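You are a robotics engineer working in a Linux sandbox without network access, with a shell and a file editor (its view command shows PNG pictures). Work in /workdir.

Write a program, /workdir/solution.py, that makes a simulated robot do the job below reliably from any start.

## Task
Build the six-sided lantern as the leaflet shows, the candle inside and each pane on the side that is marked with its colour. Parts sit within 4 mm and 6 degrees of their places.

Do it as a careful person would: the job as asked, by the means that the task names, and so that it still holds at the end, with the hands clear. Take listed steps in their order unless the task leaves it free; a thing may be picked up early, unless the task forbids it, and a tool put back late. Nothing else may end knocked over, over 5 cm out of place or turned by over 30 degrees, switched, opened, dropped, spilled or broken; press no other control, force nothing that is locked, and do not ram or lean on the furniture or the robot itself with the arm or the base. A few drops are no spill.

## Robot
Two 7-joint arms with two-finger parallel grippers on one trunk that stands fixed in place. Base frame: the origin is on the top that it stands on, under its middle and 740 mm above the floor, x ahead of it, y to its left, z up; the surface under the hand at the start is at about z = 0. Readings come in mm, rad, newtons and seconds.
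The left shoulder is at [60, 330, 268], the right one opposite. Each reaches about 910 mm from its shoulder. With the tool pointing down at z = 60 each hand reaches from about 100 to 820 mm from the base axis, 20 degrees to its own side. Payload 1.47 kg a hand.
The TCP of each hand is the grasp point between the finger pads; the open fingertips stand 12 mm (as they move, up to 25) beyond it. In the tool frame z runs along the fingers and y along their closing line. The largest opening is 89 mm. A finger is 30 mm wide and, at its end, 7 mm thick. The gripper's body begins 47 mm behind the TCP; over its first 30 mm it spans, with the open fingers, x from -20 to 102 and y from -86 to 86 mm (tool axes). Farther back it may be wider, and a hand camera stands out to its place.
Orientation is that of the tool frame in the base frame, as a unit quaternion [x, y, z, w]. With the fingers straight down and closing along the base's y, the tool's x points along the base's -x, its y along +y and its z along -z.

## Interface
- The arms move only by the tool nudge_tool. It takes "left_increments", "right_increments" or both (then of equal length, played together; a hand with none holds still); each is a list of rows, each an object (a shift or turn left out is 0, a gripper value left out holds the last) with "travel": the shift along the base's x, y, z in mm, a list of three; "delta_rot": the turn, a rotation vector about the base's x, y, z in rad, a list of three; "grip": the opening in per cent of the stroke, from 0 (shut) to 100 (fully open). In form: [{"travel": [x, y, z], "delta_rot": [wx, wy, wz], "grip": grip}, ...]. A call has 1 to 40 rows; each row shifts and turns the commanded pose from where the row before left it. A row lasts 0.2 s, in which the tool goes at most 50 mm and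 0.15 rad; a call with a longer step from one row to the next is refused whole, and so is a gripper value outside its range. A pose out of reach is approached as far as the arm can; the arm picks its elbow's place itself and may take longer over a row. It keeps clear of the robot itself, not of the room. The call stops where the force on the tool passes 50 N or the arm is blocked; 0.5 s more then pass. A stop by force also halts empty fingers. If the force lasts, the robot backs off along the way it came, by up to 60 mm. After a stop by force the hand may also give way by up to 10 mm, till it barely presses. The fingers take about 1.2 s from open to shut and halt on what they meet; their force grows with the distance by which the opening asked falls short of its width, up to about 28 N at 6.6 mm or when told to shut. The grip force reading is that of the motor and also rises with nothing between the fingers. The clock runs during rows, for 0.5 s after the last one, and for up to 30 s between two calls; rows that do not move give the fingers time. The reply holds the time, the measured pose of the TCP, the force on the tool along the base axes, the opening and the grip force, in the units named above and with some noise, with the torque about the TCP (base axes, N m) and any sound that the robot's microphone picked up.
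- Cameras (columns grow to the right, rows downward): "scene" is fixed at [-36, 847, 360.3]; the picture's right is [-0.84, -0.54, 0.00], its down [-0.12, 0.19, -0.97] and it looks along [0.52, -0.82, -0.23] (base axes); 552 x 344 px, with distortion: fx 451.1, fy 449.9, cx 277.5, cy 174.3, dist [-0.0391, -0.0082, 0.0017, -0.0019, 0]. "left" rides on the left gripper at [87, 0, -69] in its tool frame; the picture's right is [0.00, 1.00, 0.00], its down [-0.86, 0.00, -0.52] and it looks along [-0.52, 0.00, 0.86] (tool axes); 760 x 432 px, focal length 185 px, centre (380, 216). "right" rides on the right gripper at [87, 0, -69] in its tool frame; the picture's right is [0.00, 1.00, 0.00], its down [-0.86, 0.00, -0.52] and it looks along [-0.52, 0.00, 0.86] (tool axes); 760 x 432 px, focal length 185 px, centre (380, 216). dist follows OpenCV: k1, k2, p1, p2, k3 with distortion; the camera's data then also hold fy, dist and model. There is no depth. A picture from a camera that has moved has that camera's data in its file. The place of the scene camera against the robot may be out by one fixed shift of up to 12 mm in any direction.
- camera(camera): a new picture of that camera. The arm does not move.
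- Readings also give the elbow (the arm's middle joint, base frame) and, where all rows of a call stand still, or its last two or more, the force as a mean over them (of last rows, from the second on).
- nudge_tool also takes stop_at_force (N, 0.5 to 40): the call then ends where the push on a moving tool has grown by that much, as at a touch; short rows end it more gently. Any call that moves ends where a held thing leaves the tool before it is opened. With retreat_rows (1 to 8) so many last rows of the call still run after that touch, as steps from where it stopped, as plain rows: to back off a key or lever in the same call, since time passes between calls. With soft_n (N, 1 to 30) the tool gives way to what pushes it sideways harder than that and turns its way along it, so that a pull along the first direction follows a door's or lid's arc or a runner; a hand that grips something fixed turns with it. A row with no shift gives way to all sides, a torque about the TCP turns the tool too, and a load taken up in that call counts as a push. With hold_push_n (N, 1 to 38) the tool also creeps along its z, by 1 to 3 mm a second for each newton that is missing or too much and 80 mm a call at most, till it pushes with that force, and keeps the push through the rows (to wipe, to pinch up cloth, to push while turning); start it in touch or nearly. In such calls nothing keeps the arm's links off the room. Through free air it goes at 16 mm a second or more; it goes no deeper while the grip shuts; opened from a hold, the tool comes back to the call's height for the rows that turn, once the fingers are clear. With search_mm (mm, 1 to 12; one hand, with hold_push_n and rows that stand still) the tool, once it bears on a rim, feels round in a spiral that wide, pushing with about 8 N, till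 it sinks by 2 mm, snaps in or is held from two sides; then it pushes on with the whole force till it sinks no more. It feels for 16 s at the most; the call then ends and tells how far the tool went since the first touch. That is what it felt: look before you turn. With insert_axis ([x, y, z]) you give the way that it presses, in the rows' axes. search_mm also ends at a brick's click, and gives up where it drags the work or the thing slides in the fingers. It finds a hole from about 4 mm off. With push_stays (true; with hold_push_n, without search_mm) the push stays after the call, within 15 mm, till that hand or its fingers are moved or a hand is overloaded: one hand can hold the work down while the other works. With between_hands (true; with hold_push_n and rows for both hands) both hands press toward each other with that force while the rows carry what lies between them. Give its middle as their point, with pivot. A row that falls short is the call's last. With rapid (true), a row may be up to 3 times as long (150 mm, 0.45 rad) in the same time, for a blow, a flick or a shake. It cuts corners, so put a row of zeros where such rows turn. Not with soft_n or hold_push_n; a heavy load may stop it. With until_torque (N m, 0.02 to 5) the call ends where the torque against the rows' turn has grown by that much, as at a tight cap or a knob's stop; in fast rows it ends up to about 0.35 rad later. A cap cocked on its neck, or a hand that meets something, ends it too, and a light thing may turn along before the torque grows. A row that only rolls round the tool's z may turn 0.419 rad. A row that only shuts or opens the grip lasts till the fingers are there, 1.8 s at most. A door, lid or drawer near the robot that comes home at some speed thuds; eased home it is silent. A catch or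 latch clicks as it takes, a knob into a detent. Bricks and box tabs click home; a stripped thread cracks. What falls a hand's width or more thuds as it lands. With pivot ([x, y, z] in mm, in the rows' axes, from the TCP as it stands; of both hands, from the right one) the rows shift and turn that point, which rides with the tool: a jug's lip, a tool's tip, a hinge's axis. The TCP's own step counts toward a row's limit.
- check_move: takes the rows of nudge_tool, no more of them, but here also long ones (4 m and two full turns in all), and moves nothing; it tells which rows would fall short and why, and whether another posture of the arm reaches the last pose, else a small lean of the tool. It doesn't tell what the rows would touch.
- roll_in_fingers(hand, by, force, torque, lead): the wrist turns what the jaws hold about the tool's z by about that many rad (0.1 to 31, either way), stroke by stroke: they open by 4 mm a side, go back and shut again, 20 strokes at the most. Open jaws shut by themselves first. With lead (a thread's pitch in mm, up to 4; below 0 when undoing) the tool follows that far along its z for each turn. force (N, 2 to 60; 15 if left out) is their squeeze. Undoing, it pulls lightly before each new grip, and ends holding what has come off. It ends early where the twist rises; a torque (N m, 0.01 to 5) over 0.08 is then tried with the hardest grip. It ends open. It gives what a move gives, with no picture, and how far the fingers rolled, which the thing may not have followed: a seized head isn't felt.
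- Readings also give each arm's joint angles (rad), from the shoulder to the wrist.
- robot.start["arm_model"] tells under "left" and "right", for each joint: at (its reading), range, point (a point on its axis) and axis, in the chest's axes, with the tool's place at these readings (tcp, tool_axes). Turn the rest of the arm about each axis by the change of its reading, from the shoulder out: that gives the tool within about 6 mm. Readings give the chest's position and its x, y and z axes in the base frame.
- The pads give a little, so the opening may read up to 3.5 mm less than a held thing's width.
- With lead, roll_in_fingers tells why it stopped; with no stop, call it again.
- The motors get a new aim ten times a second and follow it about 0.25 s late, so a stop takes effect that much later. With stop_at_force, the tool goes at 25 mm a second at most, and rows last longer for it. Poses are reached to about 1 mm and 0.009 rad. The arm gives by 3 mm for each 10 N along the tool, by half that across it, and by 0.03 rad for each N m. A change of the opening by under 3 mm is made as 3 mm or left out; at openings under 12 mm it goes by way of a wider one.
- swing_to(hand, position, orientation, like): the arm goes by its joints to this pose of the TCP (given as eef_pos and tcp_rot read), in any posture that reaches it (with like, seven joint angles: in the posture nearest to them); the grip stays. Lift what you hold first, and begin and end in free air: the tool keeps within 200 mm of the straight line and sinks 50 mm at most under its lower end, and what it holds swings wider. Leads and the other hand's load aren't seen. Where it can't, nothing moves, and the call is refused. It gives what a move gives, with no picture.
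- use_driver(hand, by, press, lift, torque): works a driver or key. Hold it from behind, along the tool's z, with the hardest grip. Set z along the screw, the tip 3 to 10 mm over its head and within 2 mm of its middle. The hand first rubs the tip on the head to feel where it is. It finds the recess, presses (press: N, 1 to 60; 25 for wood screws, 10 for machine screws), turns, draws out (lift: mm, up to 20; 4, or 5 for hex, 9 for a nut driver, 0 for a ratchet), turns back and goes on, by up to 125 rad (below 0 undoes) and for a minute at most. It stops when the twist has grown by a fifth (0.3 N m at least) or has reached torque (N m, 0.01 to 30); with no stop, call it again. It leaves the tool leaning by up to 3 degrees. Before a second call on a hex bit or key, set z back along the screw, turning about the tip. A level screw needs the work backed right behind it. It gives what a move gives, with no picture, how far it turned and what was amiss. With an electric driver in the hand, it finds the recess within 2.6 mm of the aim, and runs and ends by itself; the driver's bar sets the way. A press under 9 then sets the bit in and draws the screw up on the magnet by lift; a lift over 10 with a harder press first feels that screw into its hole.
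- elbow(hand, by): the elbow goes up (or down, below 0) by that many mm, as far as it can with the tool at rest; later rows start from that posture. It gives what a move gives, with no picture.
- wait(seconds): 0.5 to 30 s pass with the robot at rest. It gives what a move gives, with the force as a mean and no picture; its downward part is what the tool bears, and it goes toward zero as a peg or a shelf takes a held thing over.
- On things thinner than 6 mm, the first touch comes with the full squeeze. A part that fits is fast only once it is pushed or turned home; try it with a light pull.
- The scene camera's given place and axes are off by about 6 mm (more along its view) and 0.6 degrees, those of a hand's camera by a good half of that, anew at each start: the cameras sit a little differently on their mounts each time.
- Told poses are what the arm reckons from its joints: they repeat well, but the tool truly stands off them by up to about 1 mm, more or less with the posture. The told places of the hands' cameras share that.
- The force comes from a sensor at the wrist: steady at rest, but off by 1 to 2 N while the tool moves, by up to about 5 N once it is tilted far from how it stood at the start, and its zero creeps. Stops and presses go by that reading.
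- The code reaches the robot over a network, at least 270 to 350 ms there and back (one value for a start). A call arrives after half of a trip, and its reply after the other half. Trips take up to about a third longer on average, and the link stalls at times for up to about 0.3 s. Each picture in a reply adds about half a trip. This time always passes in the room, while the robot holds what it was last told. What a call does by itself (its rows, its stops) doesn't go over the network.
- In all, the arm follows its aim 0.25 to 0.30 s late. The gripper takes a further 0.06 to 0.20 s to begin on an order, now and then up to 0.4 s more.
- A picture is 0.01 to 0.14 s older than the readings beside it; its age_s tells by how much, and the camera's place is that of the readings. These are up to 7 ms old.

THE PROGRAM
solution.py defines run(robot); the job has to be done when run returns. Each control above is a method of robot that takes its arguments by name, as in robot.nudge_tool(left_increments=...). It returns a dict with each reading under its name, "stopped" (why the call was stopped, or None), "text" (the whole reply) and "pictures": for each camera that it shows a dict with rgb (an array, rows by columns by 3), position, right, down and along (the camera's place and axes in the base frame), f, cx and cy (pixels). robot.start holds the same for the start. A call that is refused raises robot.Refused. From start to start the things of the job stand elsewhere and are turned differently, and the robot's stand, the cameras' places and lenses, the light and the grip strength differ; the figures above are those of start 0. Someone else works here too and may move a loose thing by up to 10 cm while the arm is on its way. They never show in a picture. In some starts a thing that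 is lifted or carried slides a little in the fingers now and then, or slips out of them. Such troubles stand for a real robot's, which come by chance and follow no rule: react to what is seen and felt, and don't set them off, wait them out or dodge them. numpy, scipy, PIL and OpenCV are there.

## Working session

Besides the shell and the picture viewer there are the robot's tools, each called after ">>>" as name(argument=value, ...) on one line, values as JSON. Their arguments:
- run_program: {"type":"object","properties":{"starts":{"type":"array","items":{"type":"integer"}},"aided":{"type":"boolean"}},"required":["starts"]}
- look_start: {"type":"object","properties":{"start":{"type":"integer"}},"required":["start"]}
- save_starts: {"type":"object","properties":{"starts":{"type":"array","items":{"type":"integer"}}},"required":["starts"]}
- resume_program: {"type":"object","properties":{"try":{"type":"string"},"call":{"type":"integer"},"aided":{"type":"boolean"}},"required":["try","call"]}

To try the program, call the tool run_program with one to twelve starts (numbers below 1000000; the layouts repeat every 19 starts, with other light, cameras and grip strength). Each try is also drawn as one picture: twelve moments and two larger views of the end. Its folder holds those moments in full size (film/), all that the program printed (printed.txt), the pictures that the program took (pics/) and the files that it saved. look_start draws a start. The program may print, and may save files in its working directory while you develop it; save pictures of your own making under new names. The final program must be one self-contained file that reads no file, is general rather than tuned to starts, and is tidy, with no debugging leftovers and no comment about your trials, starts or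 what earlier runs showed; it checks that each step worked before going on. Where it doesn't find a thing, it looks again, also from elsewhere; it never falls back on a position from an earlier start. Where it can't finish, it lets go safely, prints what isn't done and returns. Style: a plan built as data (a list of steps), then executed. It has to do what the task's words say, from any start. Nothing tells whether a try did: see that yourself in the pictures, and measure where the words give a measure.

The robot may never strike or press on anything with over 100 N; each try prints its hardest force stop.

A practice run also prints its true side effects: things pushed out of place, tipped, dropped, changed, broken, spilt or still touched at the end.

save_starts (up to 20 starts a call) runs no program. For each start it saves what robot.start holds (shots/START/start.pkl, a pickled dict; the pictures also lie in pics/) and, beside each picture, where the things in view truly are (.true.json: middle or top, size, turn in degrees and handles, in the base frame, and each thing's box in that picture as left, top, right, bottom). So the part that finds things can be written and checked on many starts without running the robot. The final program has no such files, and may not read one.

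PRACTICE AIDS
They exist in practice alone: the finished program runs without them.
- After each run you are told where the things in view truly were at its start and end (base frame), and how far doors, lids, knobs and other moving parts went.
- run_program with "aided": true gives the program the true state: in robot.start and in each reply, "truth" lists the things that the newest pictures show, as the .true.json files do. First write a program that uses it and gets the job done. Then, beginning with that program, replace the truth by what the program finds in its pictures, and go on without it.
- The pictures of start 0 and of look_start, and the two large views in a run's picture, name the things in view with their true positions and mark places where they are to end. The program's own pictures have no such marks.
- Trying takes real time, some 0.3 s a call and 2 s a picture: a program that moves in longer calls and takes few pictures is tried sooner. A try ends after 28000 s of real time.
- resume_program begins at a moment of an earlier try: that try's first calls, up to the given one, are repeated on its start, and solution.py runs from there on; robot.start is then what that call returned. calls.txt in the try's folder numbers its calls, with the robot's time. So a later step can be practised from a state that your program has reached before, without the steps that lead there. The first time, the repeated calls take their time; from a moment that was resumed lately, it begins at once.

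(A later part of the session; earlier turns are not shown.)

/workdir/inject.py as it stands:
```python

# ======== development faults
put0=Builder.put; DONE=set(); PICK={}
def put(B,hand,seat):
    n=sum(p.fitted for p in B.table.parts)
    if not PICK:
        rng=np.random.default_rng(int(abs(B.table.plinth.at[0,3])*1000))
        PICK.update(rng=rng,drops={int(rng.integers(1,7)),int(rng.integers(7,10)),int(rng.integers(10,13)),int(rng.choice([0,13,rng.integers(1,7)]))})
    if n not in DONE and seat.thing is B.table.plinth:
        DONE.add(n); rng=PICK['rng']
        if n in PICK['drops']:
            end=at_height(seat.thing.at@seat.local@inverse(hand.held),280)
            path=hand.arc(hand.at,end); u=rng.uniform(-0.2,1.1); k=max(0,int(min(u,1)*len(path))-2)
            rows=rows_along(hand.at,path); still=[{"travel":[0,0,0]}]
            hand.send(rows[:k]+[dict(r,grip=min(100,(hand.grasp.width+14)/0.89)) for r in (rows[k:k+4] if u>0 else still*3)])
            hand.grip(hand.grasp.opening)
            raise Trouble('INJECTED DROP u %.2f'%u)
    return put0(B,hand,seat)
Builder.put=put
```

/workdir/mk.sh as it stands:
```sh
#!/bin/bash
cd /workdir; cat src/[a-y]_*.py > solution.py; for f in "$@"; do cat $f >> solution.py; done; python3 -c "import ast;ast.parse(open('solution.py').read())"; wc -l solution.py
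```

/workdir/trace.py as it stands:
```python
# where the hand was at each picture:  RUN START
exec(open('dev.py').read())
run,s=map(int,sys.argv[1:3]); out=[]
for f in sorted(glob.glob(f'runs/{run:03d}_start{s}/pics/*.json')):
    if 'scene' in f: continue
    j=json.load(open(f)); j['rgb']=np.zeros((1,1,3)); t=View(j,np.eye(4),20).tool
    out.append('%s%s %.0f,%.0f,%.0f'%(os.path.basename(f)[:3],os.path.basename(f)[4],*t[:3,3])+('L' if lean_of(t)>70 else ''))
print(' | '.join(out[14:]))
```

```bash
cd /workdir && export OMP_NUM_THREADS=1 && cat measure.py chk.py | head -60; python3 measure.py <<'EOF'
131 367 42 -26;P 370 -18 -86;P 313 68 154;P 317 8 -147;P 420 15 -27;P 363 102 94;P 416 75 34;O 315 39 -86;G 344 -4 154;B 395 -1 -147;O 419 45 -86;G 389 89 154;B 338 85 -146;R 367 41 -86
132 177 -45 -100;P 166 -104 -101;P 188 14 79;P 223 -84 -41;P 234 -25 20;O 195 -94 -160;G 229 -55 -100;B 212 -6 -40;O 159 4 -160;R 177 -46 -100
133 448 65 -6;P 389 70 175;P 508 59 -6;P 473 10 -66;P 424 119 115;P 413 16 -126;P 483 113 53;G 453 117 174;B 406 95 -126;G 444 13 174;B 491 35 -126;R 449 64 114
134 226 97 67;P 190 145 127;P 203 42 -113;P 166 90 -173;P 286 105 7;P 263 49 -53;O 233 46 -173;G 275 77 -113;G 178 118 -113;B 185 65 127;R 226 96 7
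135 276 156 23;P 228 192 143;P 268 96 -98;P 220 133 -157;P 324 119 -36;P 331 179 23;P 284 215 83;O 307 197 -37;G 296 107 23;B 327 149 -97;O 245 114 -37;G 255 203 22;B 224 162 -97;R 276 155 142
136 429 -2 180;P 399 -54 -120;P 459 -54 -61;P 369 -2 180;P 489 -2 0;O 384 -27 -60;G 429 -53 180;B 474 -28 -121;R 430 -3 180
137 349 17 174;P 314 -32 -126;P 409 11 -6;P 374 -38 -65;G 344 -35 175;B 392 -13 -126;R 349 16 -126
138 320 146 169;P 339 89 -72;P 280 101 -131;P 260 157 169;P 379 135 -11;P 300 203 109;P 359 192 49;G 309 95 -10;B 359 112 -131;G 329 197 -10;B 280 180 -130;R 320 145 -11
139 409 -72 174;P 349 -65 173;P 384 -16 114;P 433 -126 -67;P 373 -120 -126;P 468 -78 -6;O 361 -93 -67;G 403 -123 174;B 450 -102 -127;B 367 -41 -125;R 409 -72 -126
140 416 -73 37;P 361 -50 158;P 368 -110 -143;P 423 -133 -83;P 471 -97 -22;O 396 -121 -23;G 447 -115 37;B 364 -80 97;R 415 -74 97
EOF
python3 chk.py 69 131:367:42 132:177:-45 133:448:65 134:226:97 135:276:156 136:429:-2 137:349:17 138:320:146 139:409:-72 140:416:-73
```

```text
# lines: start  plinth x y yaw ; P x y yaw ; O/G/B x y yaw ; R x y yaw
import sys,numpy as np
w=lambda a,p=360:(a+p/2)%p-p/2
for line in sys.stdin:
    head,*items=[s.split() for s in line.strip().split(';')]
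    s,x,y,yaw=map(int,head); worst=[0,0]
    for k,a,b,t in items:
        a,b,t=int(a),int(b),int(t)
        r,dirs,off,per={'P':(60.2,range(0,360,60),0,360),'O':(52.1,(30,210),90,180),'G':(52.1,(90,270),90,180),'B':(52.1,(150,330),90,180),'R':(0,(0,),0,60)}[k]
        d,q=min((np.hypot(a-x-r*np.cos(np.radians(yaw+q)),b-y-r*np.sin(np.radians(yaw+q))),q) for q in dirs)
        worst=[max(worst[0],d),max(worst[1],abs(w(t-yaw-q-off,per)))]
    print(s,len(items),'parts listed, worst %.1f mm %.0f deg'%tuple(worst))
# top views of the finished frame before the roof:  RUN START:X:Y ...
exec(open('dev.py').read())
from PIL import Image
run=int(sys.argv[1]); ims=[]
def load(f):
    j=json.load(open(f[:-4]+'.json')); j['rgb']=np.array(Image.open(f).convert('RGB'))
    return View(j,np.eye(4),20)
for a in sys.argv[2:]:
    s,x,y=map(int,a.split(':'))
    Fs=sorted(f for f in glob.glob(f'runs/{run:03d}_start{s}/pics/*.png') if 'scene' not in f)
    V=[load(f) for f in Fs[-16:]]
    d=np.array([np.hypot(*(v.tool[:2,3]-[x,y])) for v in V])
    k=len(V)-1
    while d[k]<160: k-=1        # roof being set
    far=k
    while d[k]>160: k-=1        # roof being fetched
    for v in (V[k],V[far+1]):
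        m=cv2.resize(v.rgb[...,::-1],None,fx=2,fy=2,interpolation=cv2.INTER_CUBIC)
        m=crop(v,m,[[x,y,60]],2,(310,300)); cv2.putText(m,str(s),(3,20),0,0.7,(0,0,255),2); ims.append(m)
tile(ims,4)
131 13 parts listed, worst 1.3 mm 1 deg
132 9 parts listed, worst 1.8 mm 1 deg
133 11 parts listed, worst 1.6 mm 1 deg
134 10 parts listed, worst 1.1 mm 0 deg
135 13 parts listed, worst 1.2 mm 1 deg
136 8 parts listed, worst 1.4 mm 1 deg
137 6 parts listed, worst 1.1 mm 1 deg
138 11 parts listed, worst 1.1 mm 1 deg
139 10 parts listed, worst 1.3 mm 1 deg
140 8 parts listed, worst 1.4 mm 1 deg
```

View /workdir/v.png

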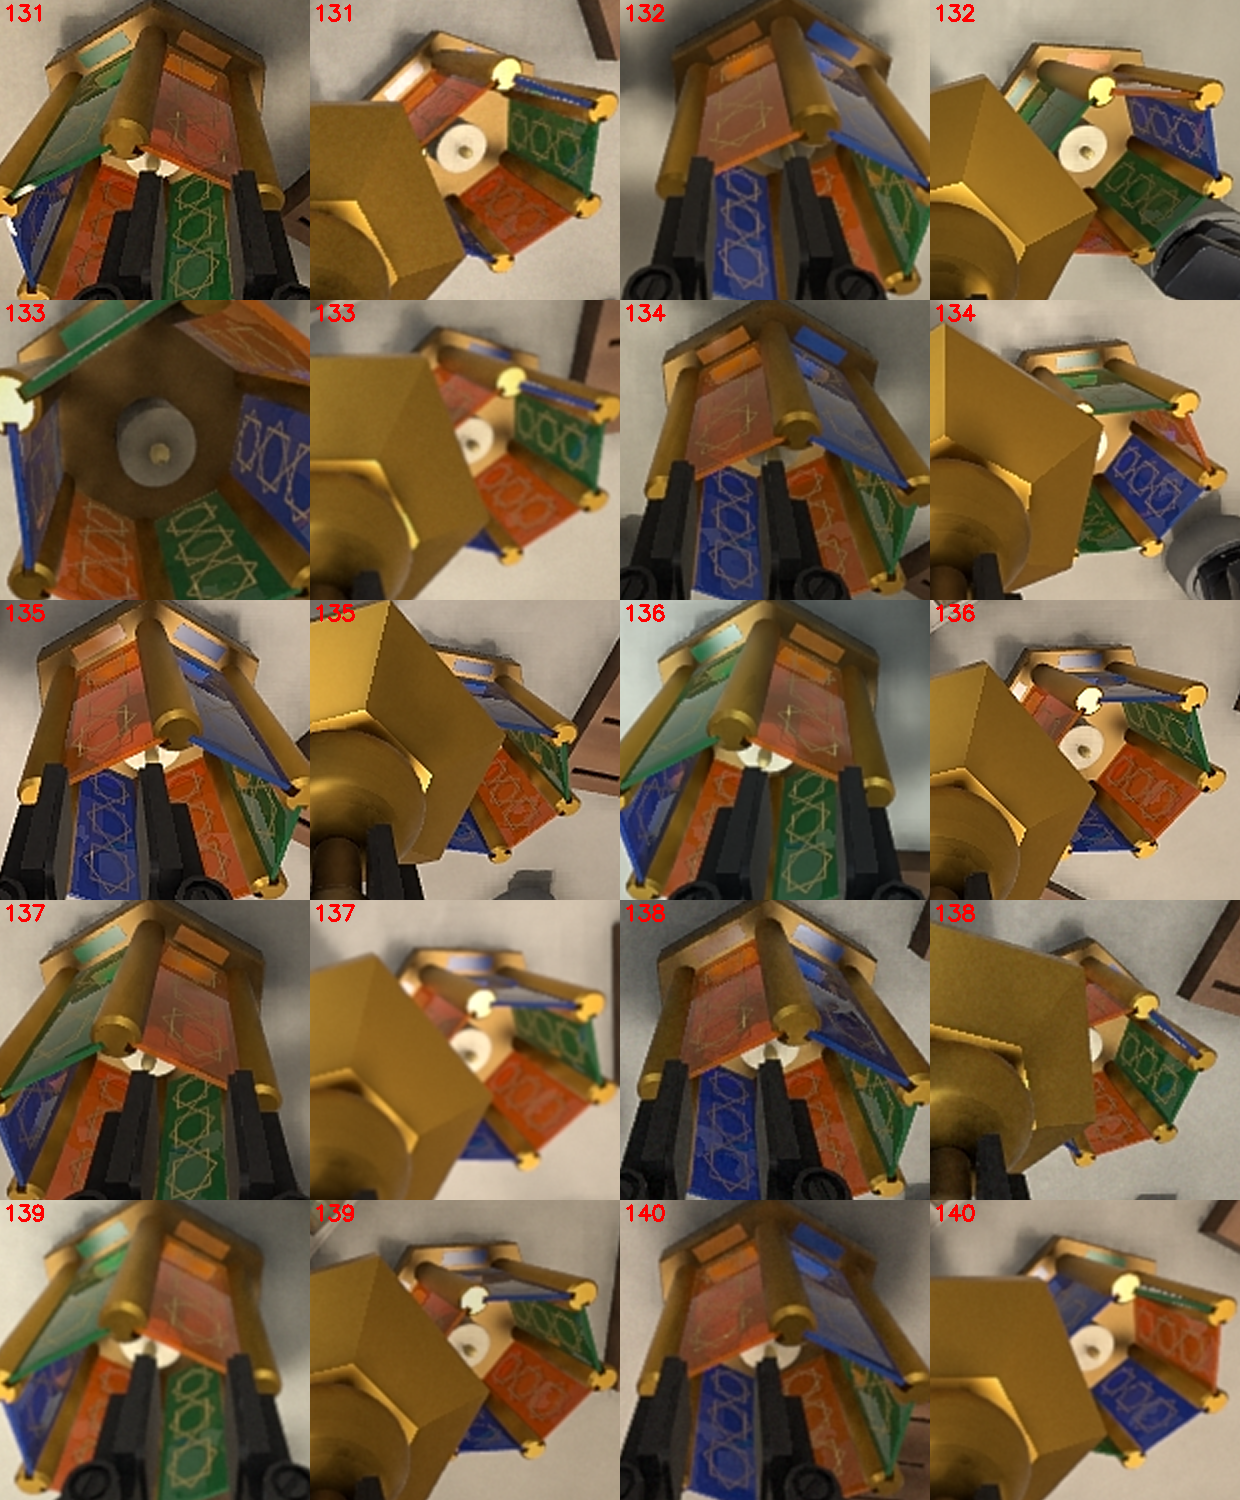

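```bash
cd /workdir && export OMP_NUM_THREADS=1 && for s in 131 132 133 134 135 136 137 138 139 140; do echo -n "$s inspections: "; python3 trace.py 69 $s | tr '|' '\n' | grep -c 'L *$'; done; ./mk.sh spy.py inject.py
```

```text
131 inspections: 0
132 inspections: 2
133 inspections: 1
134 inspections: 0
135 inspections: 0
136 inspections: 0
137 inspections: 3
138 inspections: 1
139 inspections: 0
140 inspections: 0
2143 solution.py
```

>>> run_program(starts=[1012,1013,1015,1018], aided=true)

```text
start 1012: the program ran to its end; ended at 1990 s after 897 calls; force stops 0; side effects: none; picture: runs/070_start1012/film.png
truly, at the start (base frame, mm): lantern plinth middle [319.0, 146.0, 11.0], turned 169.0 degrees; lantern post middle [209.0, 437.0, 70.0], turned -73.0 degrees; lantern post middle [225.0, 385.0, 70.0], turned -73.0 degrees; lantern post middle [241.0, 332.0, 70.0], turned -73.0 degrees; lantern post middle [266.0, 455.0, 70.0], turned -73.0 degrees; lantern post middle [283.0, 402.0, 70.0], turned -73.0 degrees; lantern post middle [299.0, 350.0, 70.0], turned -73.0 degrees; orange pane middle [353.0, -1.0, 62.0], turned -109.0 degrees; green pane middle [404.0, -19.0, 62.0], turned -109.0 degrees; blue pane middle [325.0, -80.0, 62.0], turned -109.0 degrees; orange pane middle [429.0, -117.0, 62.0], turned -109.0 degrees; green pane middle [453.0, -36.0, 62.0], turned -109.0 degrees; blue pane middle [377.0, -98.0, 62.0], turned -109.0 degrees; lantern roof middle [451.0, 418.0, 51.0], turned 23.0 degrees; leaflet middle [609.0, 45.0, 133.0], turned -93.0 degrees; post holder middle [254.0, 393.0, 11.0], turned -73.0 degrees
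truly, at the end (base frame, mm): lantern plinth middle [320.0, 146.0, 11.0], turned 169.0 degrees; lantern post middle [339.0, 90.0, 70.0], turned -71.0 degrees; lantern post middle [280.0, 101.0, 70.0], turned -130.0 degrees; lantern post middle [260.0, 158.0, 70.0], turned 169.0 degrees; lantern post middle [359.0, 192.0, 70.0], turned 48.0 degrees; lantern post middle [300.0, 203.0, 70.0], turned 109.0 degrees; lantern post middle [378.0, 135.0, 70.0], turned -13.0 degrees; orange pane middle [270.0, 130.0, 76.0], turned 109.0 degrees; green pane middle [330.0, 197.0, 76.0], turned -12.0 degrees; blue pane middle [281.0, 181.0, 76.0], turned -132.0 degrees; green pane middle [309.0, 96.0, 76.0], turned 169.0 degrees; blue pane middle [359.0, 113.0, 76.0], turned -131.0 degrees; lantern roof middle [320.0, 146.0, 173.0], turned -11.0 degrees; post holder middle [254.0, 394.0, 11.0], turned -73.0 degrees; leaflet middle [609.0, 45.0, 133.0], turned -93.0 degrees; pane holder middle [389.0, -58.0, 12.0], turned -109.0 degrees
.0/90 yaw -174/-174') 
[212] WAY move left cost 633 lean 0
[240] FOUND ('table', '[381. 307.   9.] err [ 0.3 -0.4 -0.3] lean 90.0/90 yaw -160/-160') 
[242] WAY pass left cost 300 lean 0
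[263] TWO SIDES post s0.34 [ 0.1 -0.5  0.   0.1  0.1  0. ] [421. -56. 256.] err [-0.2 -0.1  0.5] lean 0.2/0 yaw 135/-92
[265] WAY seat right cost 40 lean 10
[288] JAM post None
[302] TWO SIDES post s0.24 [ 0.   1.   5.6  0.6  1.1 -0. ] [419. -55. 270.] err [ 0.  -1.6 -1.1] lean 1.7/2 yaw -150/-148
[367] SOUND ['heard: thud']
[368] post: INJECTED DROP u -0.09
[383] FOUND ('table', '[393. 259.   9.] err [-0.5 -0.2 -0.3] lean 90.0/90 yaw -113/67') 
[385] WAY pass left cost 300 lean 0
[407] TWO SIDES post s0.33 [-0.7 -0.2 -0.5 -0.1  0.2 -0. ] [421. -57. 257.] err [ 0.1  0.2 -0.1] lean 0.4/0 yaw -136/-91
[409] WAY seat right cost 0 lean 0
[550] SOUND ['heard: thud']
[551] orange pane: INJECTED DROP u 0.98
[567] FOUND ('table', '[349.  49.  26.] err [-0.4 -0.5  0. ] lean 90.0/88 yaw 99/-81') 
[570] WAY move left cost 713 lean 40
[583] orange pane: the fingers did not get hold of it
[598] FOUND ('table', '[359.  58.  26.] err [-0.  -0.7  1. ] lean 90.0/89 yaw 103/-77') 
[601] WAY move left cost 724 lean 40
[614] REPOSTURE left travel<lay_down<free_hands<look_for
[632] FOUND ('table', '[411. 245.   2.] err [-0.3 -0.3  0. ] lean 90.0/90 yaw 51/51') 
[634] WAY pass left cost 333 lean 0
[655] TWO SIDES pane s0.38 [ 0.6 -0.1  0.1 -0.5 -0.5 -1. ] [421. -60. 293.] err [ 0.7 -0.4  0.6] lean 0.5/0 yaw -1/-1
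[657] WAY seat right cost 0 lean 1
[761] SOUND ['heard: thud']
[762] orange pane: INJECTED DROP u 0.32
[777] FOUND ('table', '[260.   2.   2.] err [-0.2 -0.5  0. ] lean 90.0/90 yaw -72/-72') 
[779] WAY pass right cost 300 lean 0
[791] stopped swing<travel<pass_over<fetch stopped (right hand): the arm was blocked (forearm on something outsid [278.9, -22.3, 285.1]
[791] LEANT swing<travel<pass_over<fetch
[791] orange pane: the right arm did not get there (stopped (right hand): the arm was blocked (forearm on something outside); the commanded pose is now the measured one)
[793] REPOSTURE right travel<lay_down<free_hands<look_for
[811] FOUND ('table', '[243.   9.   2.] err [ 0.5 -0.9  0. ] lean 90.0/90 yaw 30/30') 
[814] WAY pass left cost 300 lean 0
[826] REPOSTURE left travel<pass_over<fetch
[836] TWO SIDES pane s0.29 [ 0.5 -0.2 -0.2 -0.3 -0.  -0. ] [420. -61. 258.] err [ 0.2 -0.5 -0.5] lean 0.1/0 yaw -0/0
[838] WAY seat right cost 0 lean 0
[897] The lantern is built.
time 1989.8 cpu 330

start 1013: the program ran to its end; ended at 82 s after 35 calls; force stops 0; side effects: none; picture: runs/070_start1013/film.png
truly, at the start (base frame, mm): lantern plinth middle [409.0, -71.0, 11.0], turned 174.0 degrees; lantern post middle [284.0, 264.0, 70.0], turned -82.0 degrees; lantern post middle [292.0, 210.0, 70.0], turned -82.0 degrees; lantern post middle [301.0, 156.0, 70.0], turned -82.0 degrees; lantern post middle [344.0, 273.0, 70.0], turned -82.0 degrees; lantern post middle [352.0, 219.0, 70.0], turned -82.0 degrees; lantern post middle [360.0, 164.0, 70.0], turned -82.0 degrees; orange pane middle [265.0, -212.0, 62.0], turned -113.0 degrees; green pane middle [316.0, -233.0, 62.0], turned -113.0 degrees; blue pane middle [232.0, -289.0, 62.0],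 turned -113.0 degrees; orange pane middle [333.0, -332.0, 62.0], turned -113.0 degrees; green pane middle [363.0, -254.0, 62.0], turned -113.0 degrees; blue pane middle [283.0, -311.0, 62.0], turned -113.0 degrees; flameless votive middle [118.0, 237.0, 34.0], turned 164.0 degrees; lantern roof middle [567.0, 307.0, 51.0], turned -74.0 degrees; pane holder middle [297.0, -271.0, 12.0], turned -113.0 degrees
truly, at the end (base frame, mm): lantern plinth middle [409.0, -71.0, 11.0], turned 174.0 degrees; lantern post middle [284.0, 264.0, 70.0], turned -82.0 degrees; lantern post middle [292.0, 210.0, 70.0], turned -82.0 degrees; lantern post middle [301.0, 156.0, 70.0], turned -82.0 degrees; lantern post middle [344.0, 273.0, 70.0], turned -82.0 degrees; lantern post middle [352.0, 219.0, 70.0], turned -82.0 degrees; lantern post middle [360.0, 164.0, 70.0], turned -82.0 degrees; orange pane middle [265.0, -212.0, 62.0], turned -113.0 degrees; green pane middle [316.0, -233.0, 62.0], turned -113.0 degrees; blue pane middle [232.0, -289.0, 62.0], turned -113.0 degrees; orange pane middle [333.0, -332.0, 62.0], turned -113.0 degrees; green pane middle [363.0, -254.0, 62.0], turned -113.0 degrees; blue pane middle [283.0, -311.0, 62.0], turned -113.0 degrees; flameless votive middle [118.0, 237.0, 34.0], turned 164.0 degrees; lantern roof middle [567.0, 307.0, 51.0], turned -74.0 degrees; pane holder middle [297.0, -271.0, 12.0], turned -113.0 degrees
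[32] CHECK left hand would fall short: row 5, 6 (row 5: the arm would meet the robot's body; short by 56.0 mm and 0.0 rad; another posture of the arm reaches the last pose)
[32] NO WAY ways
[32] Stopped: no hand gets at the next part.
[34] Not done: candle, post, post, post, post, post, post, blue pane, green pane, orange pane, blue pane, green pane, orange pane, roof.
time 81.6 cpu 18

start 1015: the program ran to its end; ended at 2577 s after 1080 calls; force stops 0; side effects: none; picture: runs/070_start1015/film.png
truly, at the start (base frame, mm): lantern plinth middle [350.0, 128.0, 11.0], turned 157.0 degrees; lantern post middle [218.0, 467.0, 70.0], turned -105.0 degrees; lantern post middle [204.0, 414.0, 70.0], turned -105.0 degrees; lantern post middle [190.0, 361.0, 70.0], turned -105.0 degrees; lantern post middle [276.0, 452.0, 70.0], turned -105.0 degrees; lantern post middle [262.0, 399.0, 70.0], turned -105.0 degrees; lantern post middle [248.0, 345.0, 70.0], turned -105.0 degrees; orange pane middle [255.0, -46.0, 62.0], turned -92.0 degrees; green pane middle [310.0, -48.0, 62.0], turned -92.0 degrees; blue pane middle [252.0, -130.0, 62.0], turned -92.0 degrees; orange pane middle [362.0, -133.0, 62.0], turned -92.0 degrees; green pane middle [361.0, -49.0, 62.0], turned -92.0 degrees; blue pane middle [307.0, -132.0, 62.0], turned -92.0 degrees; flameless votive middle [178.0, 163.0, 34.0], turned -93.0 degrees; lantern roof middle [428.0, 441.0, 51.0], turned -54.0 degrees; leaflet middle [579.0, 100.0, 133.0], turned -90.0 degrees
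truly, at the end (base frame, mm): lantern plinth middle [350.0, 128.0, 11.0], turned 157.0 degrees; lantern post middle [295.0, 152.0, 70.0], turned 156.0 degrees; lantern post middle [302.0, 92.0, 70.0], turned -144.0 degrees; lantern post middle [357.0, 68.0, 70.0], turned -83.0 degrees; lantern post middle [398.0, 164.0, 70.0], turned 37.0 degrees; lantern post middle [406.0, 104.0, 70.0], turned -23.0 degrees; orange pane middle [299.0, 123.0, 76.0], turned -83.0 degrees; green pane middle [330.0, 80.0, 76.0], turned -23.0 degrees; blue pane middle [382.0, 86.0, 76.0], turned -144.0 degrees; lantern roof middle [352.0, 129.0, 173.0], turned -84.0 degrees; leaflet middle [579.0, 100.0, 133.0], turned -90.0 degrees; post holder middle [233.0, 407.0, 11.0], turned -104.0 degrees; pane holder middle [305.0, -90.0, 12.0], turned -92.0 degrees
389.7, 222.2, 279.5]
[481] SOUND ['heard: thud']
[481] post: the left arm did not get there (stopped in row 11 (left hand): the held thing left the tool; the commanded pose is now the measured one)
[496] FOUND ('table', '[419. 199.   9.] err [-0.6 -1.  -0.1] lean 90.0/90 yaw 41/-139') 
[498] WAY move left cost 735 lean 40
[526] FOUND ('table', '[409. 208.   9.] err [-0.8 -0.3 -0.3] lean 90.0/90 yaw 46/-135') 
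[528] WAY move left cost 735 lean 40
[541] REPOSTURE left travel<lay_down<free_hands<look_for
[559] FOUND ('table', '[348. 408.  21.] err [-1.  -0.3 -0.6] lean 86.5/86 yaw -179/-179') 
[561] WAY pass left cost 344 lean 3
[575] REPOSTURE left travel<pass_over<fetch
[585] TWO SIDES post s0.43 [ 3.2 -2.2 -0.6 -1.1 -1.9 -0. ] [420. -54. 301.] err [-0.4 -1.8 -2.6] lean 2.3/3 yaw -43/-46
[587] WAY seat right cost 0 lean 2
[637] TWO SIDES pane s0.43 [-2.   1.1 -0.6 -0.   0.5 -1.8] [419. -53. 274.] err [-0.3 -0.5 -1.1] lean 0.4/0 yaw -2/-180
[650] TWO SIDES pane s0.37 [-1.9  1.  -0.9 -0.1  0.4 -1.9] [419. -54. 273.] err [-0.6 -0.7 -1.2] lean 0.4/1 yaw -2/-180
[681] green pane: the fingers did not get hold of it
[697] FOUND ('table', '[337. 418.  13.] err [-1.8 -0.4 -0.6] lean 83.0/99 yaw -138/38') 
[699] WAY pass left cost 333 lean 23
[720] TWO SIDES pane s0.45 [ -1.6   1.8 108.5 178.9  -6.9   1. ] [421. -58. 293.] err [ 0.2 -0.3 -2.4] lean 1.2/1 yaw -176/9
[722] WAY seat right cost 0 lean 1
[763] SOUND ['heard: thud, thud']
[764] orange pane: INJECTED DROP u 0.55
[780] FOUND ('table', '[258. 101.  26.] err [-0.6 -0.6 -0.5] lean 90.0/90 yaw 110/-162') 
[782] WAY move right cost 724 lean 40
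[810] FOUND ('table', '[ 426. -154.   26.] err [ 0.8 -2.1 -0.5] lean 90.0/90 yaw -72/73') 
[812] WAY pass right cost 333 lean 0
[832] TWO SIDES pane s0.63 [ 0.8  0.8 -1.6  0.4  0.6 -0.1] [419.  53. 292.] err [ 0.5 -0.3 -1.5] lean 0.6/0 yaw 90/-90
[834] WAY seat left cost 0 lean 1
[912] green pane: INJECTED DROP u 0.85
[928] FOUND ('table', '[353. 115.  68.] err [-0.8 -0.1  1.4] lean 35.0/36 yaw 20/-160') 
[931] WAY move left cost 796 lean 15
[943] REPOSTURE left travel<lay_down<free_hands<look_for
[961] FOUND ('table', '[280. 230.   2.] err [-0.6 -0.8  0. ] lean 90.0/90 yaw -45/136') 
[963] WAY pass left cost 333 lean 0
[984] TWO SIDES pane s0.41 [ 1.8 -2.6  0.6 -0.8 -0.3 -0.7] [421. -62. 294.] err [ 0.4 -1.5 -1.3] lean 0.7/180 yaw -1/-180
[986] WAY seat right cost 0 lean 1
[1051] LOST roof 0.47 150 watch<close_in<take<fetch
[1079] The lantern is built.
time 2576.4 cpu 458

start 1018: the program ran to its end; ended at 1526 s after 712 calls; force stops 0; side effects: none; picture: runs/070_start1018/film.png
truly, at the start (base frame, mm): lantern plinth middle [206.0, -37.0, 11.0], turned 73.0 degrees; lantern post middle [289.0, 243.0, 70.0], turned -82.0 degrees; lantern post middle [297.0, 188.0, 70.0], turned -82.0 degrees; lantern post middle [305.0, 134.0, 70.0], turned -82.0 degrees; lantern post middle [348.0, 252.0, 70.0], turned -82.0 degrees; lantern post middle [356.0, 197.0, 70.0], turned -82.0 degrees; lantern post middle [364.0, 143.0, 70.0], turned -82.0 degrees; orange pane middle [269.0, -251.0, 62.0], turned -76.0 degrees; green pane middle [323.0, -238.0, 62.0], turned -76.0 degrees; blue pane middle [290.0, -332.0, 62.0], turned -76.0 degrees; orange pane middle [397.0, -305.0, 62.0], turned -76.0 degrees; green pane middle [373.0, -225.0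, 62.0], turned -76.0 degrees; blue pane middle [343.0, -319.0, 62.0], turned -76.0 degrees; flameless votive middle [405.0, 43.0, 34.0], turned -82.0 degrees; lantern roof middle [535.0, 220.0, 51.0], turned 3.0 degrees; pane holder middle [331.0, -279.0, 12.0], turned -76.0 degrees
truly, at the end (base frame, mm): lantern plinth middle [206.0, -37.0, 11.0], turned 73.0 degrees; lantern post middle [247.0, -81.0, 70.0], turned -45.0 degrees; lantern post middle [148.0, -50.0, 70.0], turned -167.0 degrees; lantern post middle [189.0, -94.0, 70.0], turned -106.0 degrees; lantern post middle [265.0, -23.0, 70.0], turned 13.0 degrees; green pane middle [256.0, -51.0, 76.0], turned -107.0 degrees; orange pane middle [218.0, -88.0, 76.0], turned 14.0 degrees; blue pane middle [168.0, -72.0, 76.0], turned -47.0 degrees; lantern roof middle [206.0, -38.0, 173.0], turned -47.0 degrees; leaflet middle [580.0, -199.0, 133.0], turned -95.0 degrees; pane holder middle [331.0, -279.0, 12.0], turned -76.0 degrees; post holder middle [326.0, 193.0, 11.0], turned -82.0 degrees
[41] SOUND ['heard: thud']
[42] candle: INJECTED DROP u 0.02
[50] FOUND ('candle', '[390.  29.  34.] err [-1.2 -1.5  0. ] lean 0.0/0 yaw 0/-82') 
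[95] SOUND ['heard: thud']
[96] post: INJECTED DROP u 0.56
[113] FOUND ('table', '[189. 131.   9.] err [-2.7 -1.3 -0. ] lean 90.0/90 yaw -106/-106') 
[115] WAY pass right cost 300 lean 0
[135] TWO SIDES post s0.39 [ 0.6 -0.4 -0.6 -0.2 -0.1  0. ] [419.  56. 255.] err [-1.7 -0.5 -1.2] lean 0.1/0 yaw 146/87
[137] WAY seat left cost 0 lean 0
[403] SOUND ['heard: thud']
[404] orange pane: INJECTED DROP u -0.11
[411] FOUND ('pane holder', '[ 266. -252.   62.] err [-14.1  49.4  12. ] lean 0.0/90 yaw 105/129') 
[436] TWO SIDES pane s0.50 [-0.9 -0.5 -5.7  0.3  0.1 -1.1] [421. -54. 268.] err [-0.7 -0.   0.4] lean 0.5/0 yaw 179/0
[467] SOUND ['heard: thud']
[468] blue pane: INJECTED DROP u 0.51
[483] FOUND ('table', '[ 186. -172.    2.] err [-2.4 -2.4  0. ] lean 90.0/90 yaw -91/89') 
[485] WAY pass right cost 333 lean 0
[505] TWO SIDES pane s0.37 [  -0.     0.2  108.3 -176.5    2.3    0.1] [419.  64. 293.] err [-0.7 -0.6 -0.4] lean 3.4/4 yaw -179/0
[507] WAY seat left cost 0 lean 3
[573] stopped grip<close_on<close_in<take<fetch stopped in row 1 (right hand): the held thing left the tool; the comma [267.8, -250.4, 99.0]
[575] orange pane: the fingers did not get hold of it
[590] FOUND ('table', '[ 308. -295.   28.] err [-1.  -1.   2.1] lean 87.8/90 yaw 16/-164') 
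[592] WAY move right cost 684 lean 21
[621] FOUND ('table', '[ 427. -123.    2.] err [-1.6 -2.3  0. ] lean 90.0/90 yaw 36/-144') 
[623] WAY pass right cost 300 lean 0
[635] REPOSTURE right travel<pass_over<fetch
[645] TWO SIDES pane s0.48 [ -0.4   1.1 109.3 179.9  -0.8  -0. ] [419.  62. 259.] err [-0.6 -0.2 -1.3] lean 0.0/0 yaw -179/0
[647] WAY seat left cost 0 lean 0
[712] The lantern is built.
time 1526.2 cpu 166
```

```bash
cd /workdir && cp sol_v36.py solution.py && ls src && wc -l src/*.py && diff -r src src_v36 && echo same; cat t109.py; cat dev.py | head -120
```

```text
a_head.py
b_shapes.py
c_vision.py
d_search.py
e_hands.py
f_world.py
g_job.py
    81 src/a_head.py
   206 src/b_shapes.py
   153 src/c_vision.py
   331 src/d_search.py
   365 src/e_hands.py
   476 src/f_world.py
   431 src/g_job.py
  2043 total
same
exec(open('dev.py').read())
class R:
    start=pickle.load(open('shots/0/start.pkl','rb'))
    class Refused(Exception): pass
def builder(v,s):
    R.start=pickle.load(open(f'shots/{s%19}/start.pkl','rb'))
    B=Builder(R); B.readings.update(v.rec['read']); B.table=table_of(v); return B
if __name__=='__main__':
    v=LS(65,1009,136); B=builder(v,1009); h=B.hands[1]; J=np.array(h.read('joint angles'))
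    print('room',h.elbow_room,J,pose_str(h.at),h.arm.sticks_out(J))
    for z in (280,330): J=h.arm.solve(J,at_height(h.at,z),1); print(z,J,h.arm.sticks_out(J))
    down=way_out(h.level(130),330)[::-1]
    for er in EXTRA_ROOMS:
        K=h.posture(down[:1]+through(down),er)
        if K is not None: break
    print(er,K)
    for u in np.linspace(0,1,11):
        q=J+(K-J)*u; t,p,a=h.arm.links(q); print('%.1f'%u,t[:3,3].round(),'out %.0f'%h.arm.sticks_out(q),p[2:].round().tolist())
    print(LS(65,1009,153).rec['read']['right_joint angles'])
import pickle,glob,sys,os,json
for f in sorted(glob.glob('/workdir/src/[a-y]_*.py')): exec(compile(open(f).read(),f,'exec'))
np.set_printoptions(precision=2,suppress=True,linewidth=200)
def pose_str(at): return '%.2f %.2f %.2f yaw %.2f lean %.2f'%(*at[:3,3],yaw_of(at),lean_of(at))
def draw(view,items,others=None,k=2,grip=False):
    m=cv2.resize(view.rgb[...,::-1].astype(np.uint8),None,fx=k,fy=k,interpolation=cv2.INTER_CUBIC)
    for shape,at in items:
        p,_=shape.outline(apply(inverse(at),view.camera[:3,3])); p=apply(at,p)
        ok=view.shows(p,Shape().add(shape,at),others or Shape())
        for q in view.pixels(p[ok]): cv2.circle(m,tuple(np.rint(((q+.5)*k-.5)*4).astype(int).tolist()),2,(255,255,0),-1,cv2.LINE_AA,2)
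    if grip:
        for c,_ in view.gripper.solids[2:]:
            cv2.polylines(m,[cv2.convexHull(np.rint(view.pixels(c)*k).astype(np.int32))],True,(0,0,255))
    return m
def crop(view,m,pts,k,size=(500,400)):
    q=view.pixels(np.atleast_2d(pts)).mean(0)*k
    return cv2.getRectSubPix(m,size,(float(round(q[0]))+.5,float(round(q[1]))+.5))
def tile(ims,n,name='/workdir/v.png'):
    ims=list(ims)
    while len(ims)%n: ims.append(ims[0]*0)
    cv2.imwrite(name,np.vstack([np.hstack(ims[i:i+n]) for i in range(0,len(ims),n)]))
def LV(run,n,mount=None):
    r=pickle.load(open(glob.glob(f'/workdir/runs/{run:03d}_*/p{n:03d}.pkl')[0],'rb'))
    v=View(r['p'],r.get('mount',np.eye(4)) if mount is None else twist(mount),r['read'][r['hand']+'_opening']); v.rec=r; return v
def ortho(v,at,hw,hh,s):
    j,i=np.meshgrid(np.arange(-hw,hw,s),np.arange(hh,-hh,-s))
    q=v.pixels(apply(at,np.stack([j,i,0*j],-1))).astype(np.float32)
    return cv2.remap(v.rgb[...,::-1].astype(np.uint8),q[...,0],q[...,1],cv2.INTER_CUBIC)
def LP(path,mount=None):
    r=pickle.load(open(path,'rb'))
    v=View(r['p'],r.get('mount',np.eye(4)) if mount is None else twist(mount),r['read'][r['hand']+'_opening']); v.rec=r; v.path=path; return v
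def LS(run,s,n): return LP(f'/workdir/runs/{run:03d}_start{s}/p{n:03d}.pkl')
def tags(run,s):
    return sorted((int(os.path.basename(f)[1:-4]),pickle.load(open(f,'rb'))['tag']) for f in glob.glob(f'/workdir/runs/{run:03d}_start{s}/p*.pkl'))
def truth_of(d):
    T=[]
    for f in sorted(glob.glob(d+'/p*.pkl'))[:12]: T+=pickle.load(open(f,'rb'))['truth']
    def g(n):
        c=[place(*t['centre'][:2],0,t['yaw']) for t in T if t['name']==n]
        if c: return c[0]
        key=n.split()[0]
        c={tuple(t['centre']):t for t in T if t['name'].endswith(key)}
        return place(*np.mean([k[:2] for k in c],0),0,list(c.values())[0]['yaw'])
    return {k:g(n) for k,n in dict(plinth='lantern plinth',posts='post holder',panes='pane holder',candle='flameless votive',roof='lantern roof').items()}
def dirs():
    D={}
    for d in sorted(glob.glob('/workdir/runs/01[45]_start*')): D[int(d.split('start')[-1])]=d
    return [D[k] for k in sorted(D)]
def surveys(d): return [LP(f) for f in sorted(glob.glob(d+'/p*.pkl'))[:4]]
def twelve(d):
    F=sorted(glob.glob(d+'/p*.pkl')); M={}
    for f in F[12:]:
        r=pickle.load(open(f,'rb')); M[r['hand']]=r['mount']
        if len(M)==2: break
    V=[LP(f) for f in F[:12]]
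    for v in V: v.mount=M.get(v.rec['hand'],v.mount)
    return V
PLINTH=plinth_shape()
def table_of(v):
    T=Table(); s=v.rec['state']; T.marks=s['marks']
    for t,at in zip(T.things,s['things']): t.at=at
    for p,(k,c,th,local,fitted) in zip(T.parts,s['parts']):
        p.colour=c; p.fitted=fitted; p.move_to(None if th is None else (T.things+[T.ground])[th],local)
    return T
def true_in_hand(v,key):
    c=[t for t in v.rec['truth'] if t['name'].endswith(key)]
    return min(c,key=lambda t:np.linalg.norm(v.tool[:3,3]-t['centre']-[0,0,40]))
```

```bash
cd /workdir && cat runs/070_start1013/printed.txt | tail -40; cat runs/070_start1013/calls.txt | tail -30
```

```text
[32] CHECK left hand would fall short: row 5, 6 (row 5: the arm would meet the robot's body; short by 56.0 mm and 0.0 rad; another posture of the arm reaches the last pose)
[32] NO WAY ways
[32] Stopped: no hand gets at the next part.
[34] Not done: candle, post, post, post, post, post, post, blue pane, green pane, orange pane, blue pane, green pane, orange pane, roof.
time 81.6 cpu 18
5 10.6 s camera
6 12.7 s swing_to
7 13.0 s camera
8 15.7 s swing_to
9 16.0 s camera
10 21.6 s swing_to
11 23.1 s nudge_tool
12 23.3 s camera
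13 25.7 s nudge_tool
14 26.0 s camera
15 30.6 s nudge_tool
16 30.9 s camera
17 35.5 s nudge_tool
18 35.8 s camera
19 38.2 s nudge_tool
20 41.4 s swing_to
21 44.5 s swing_to
22 46.0 s nudge_tool
23 46.2 s camera
24 48.8 s nudge_tool
25 49.1 s camera
26 53.8 s nudge_tool
27 54.1 s camera
28 58.7 s nudge_tool
29 59.0 s camera
30 70.6 s nudge_tool
31 73.7 s swing_to
32 74.0 s check_move
33 80.5 s swing_to
34 81.6 s swing_to
```

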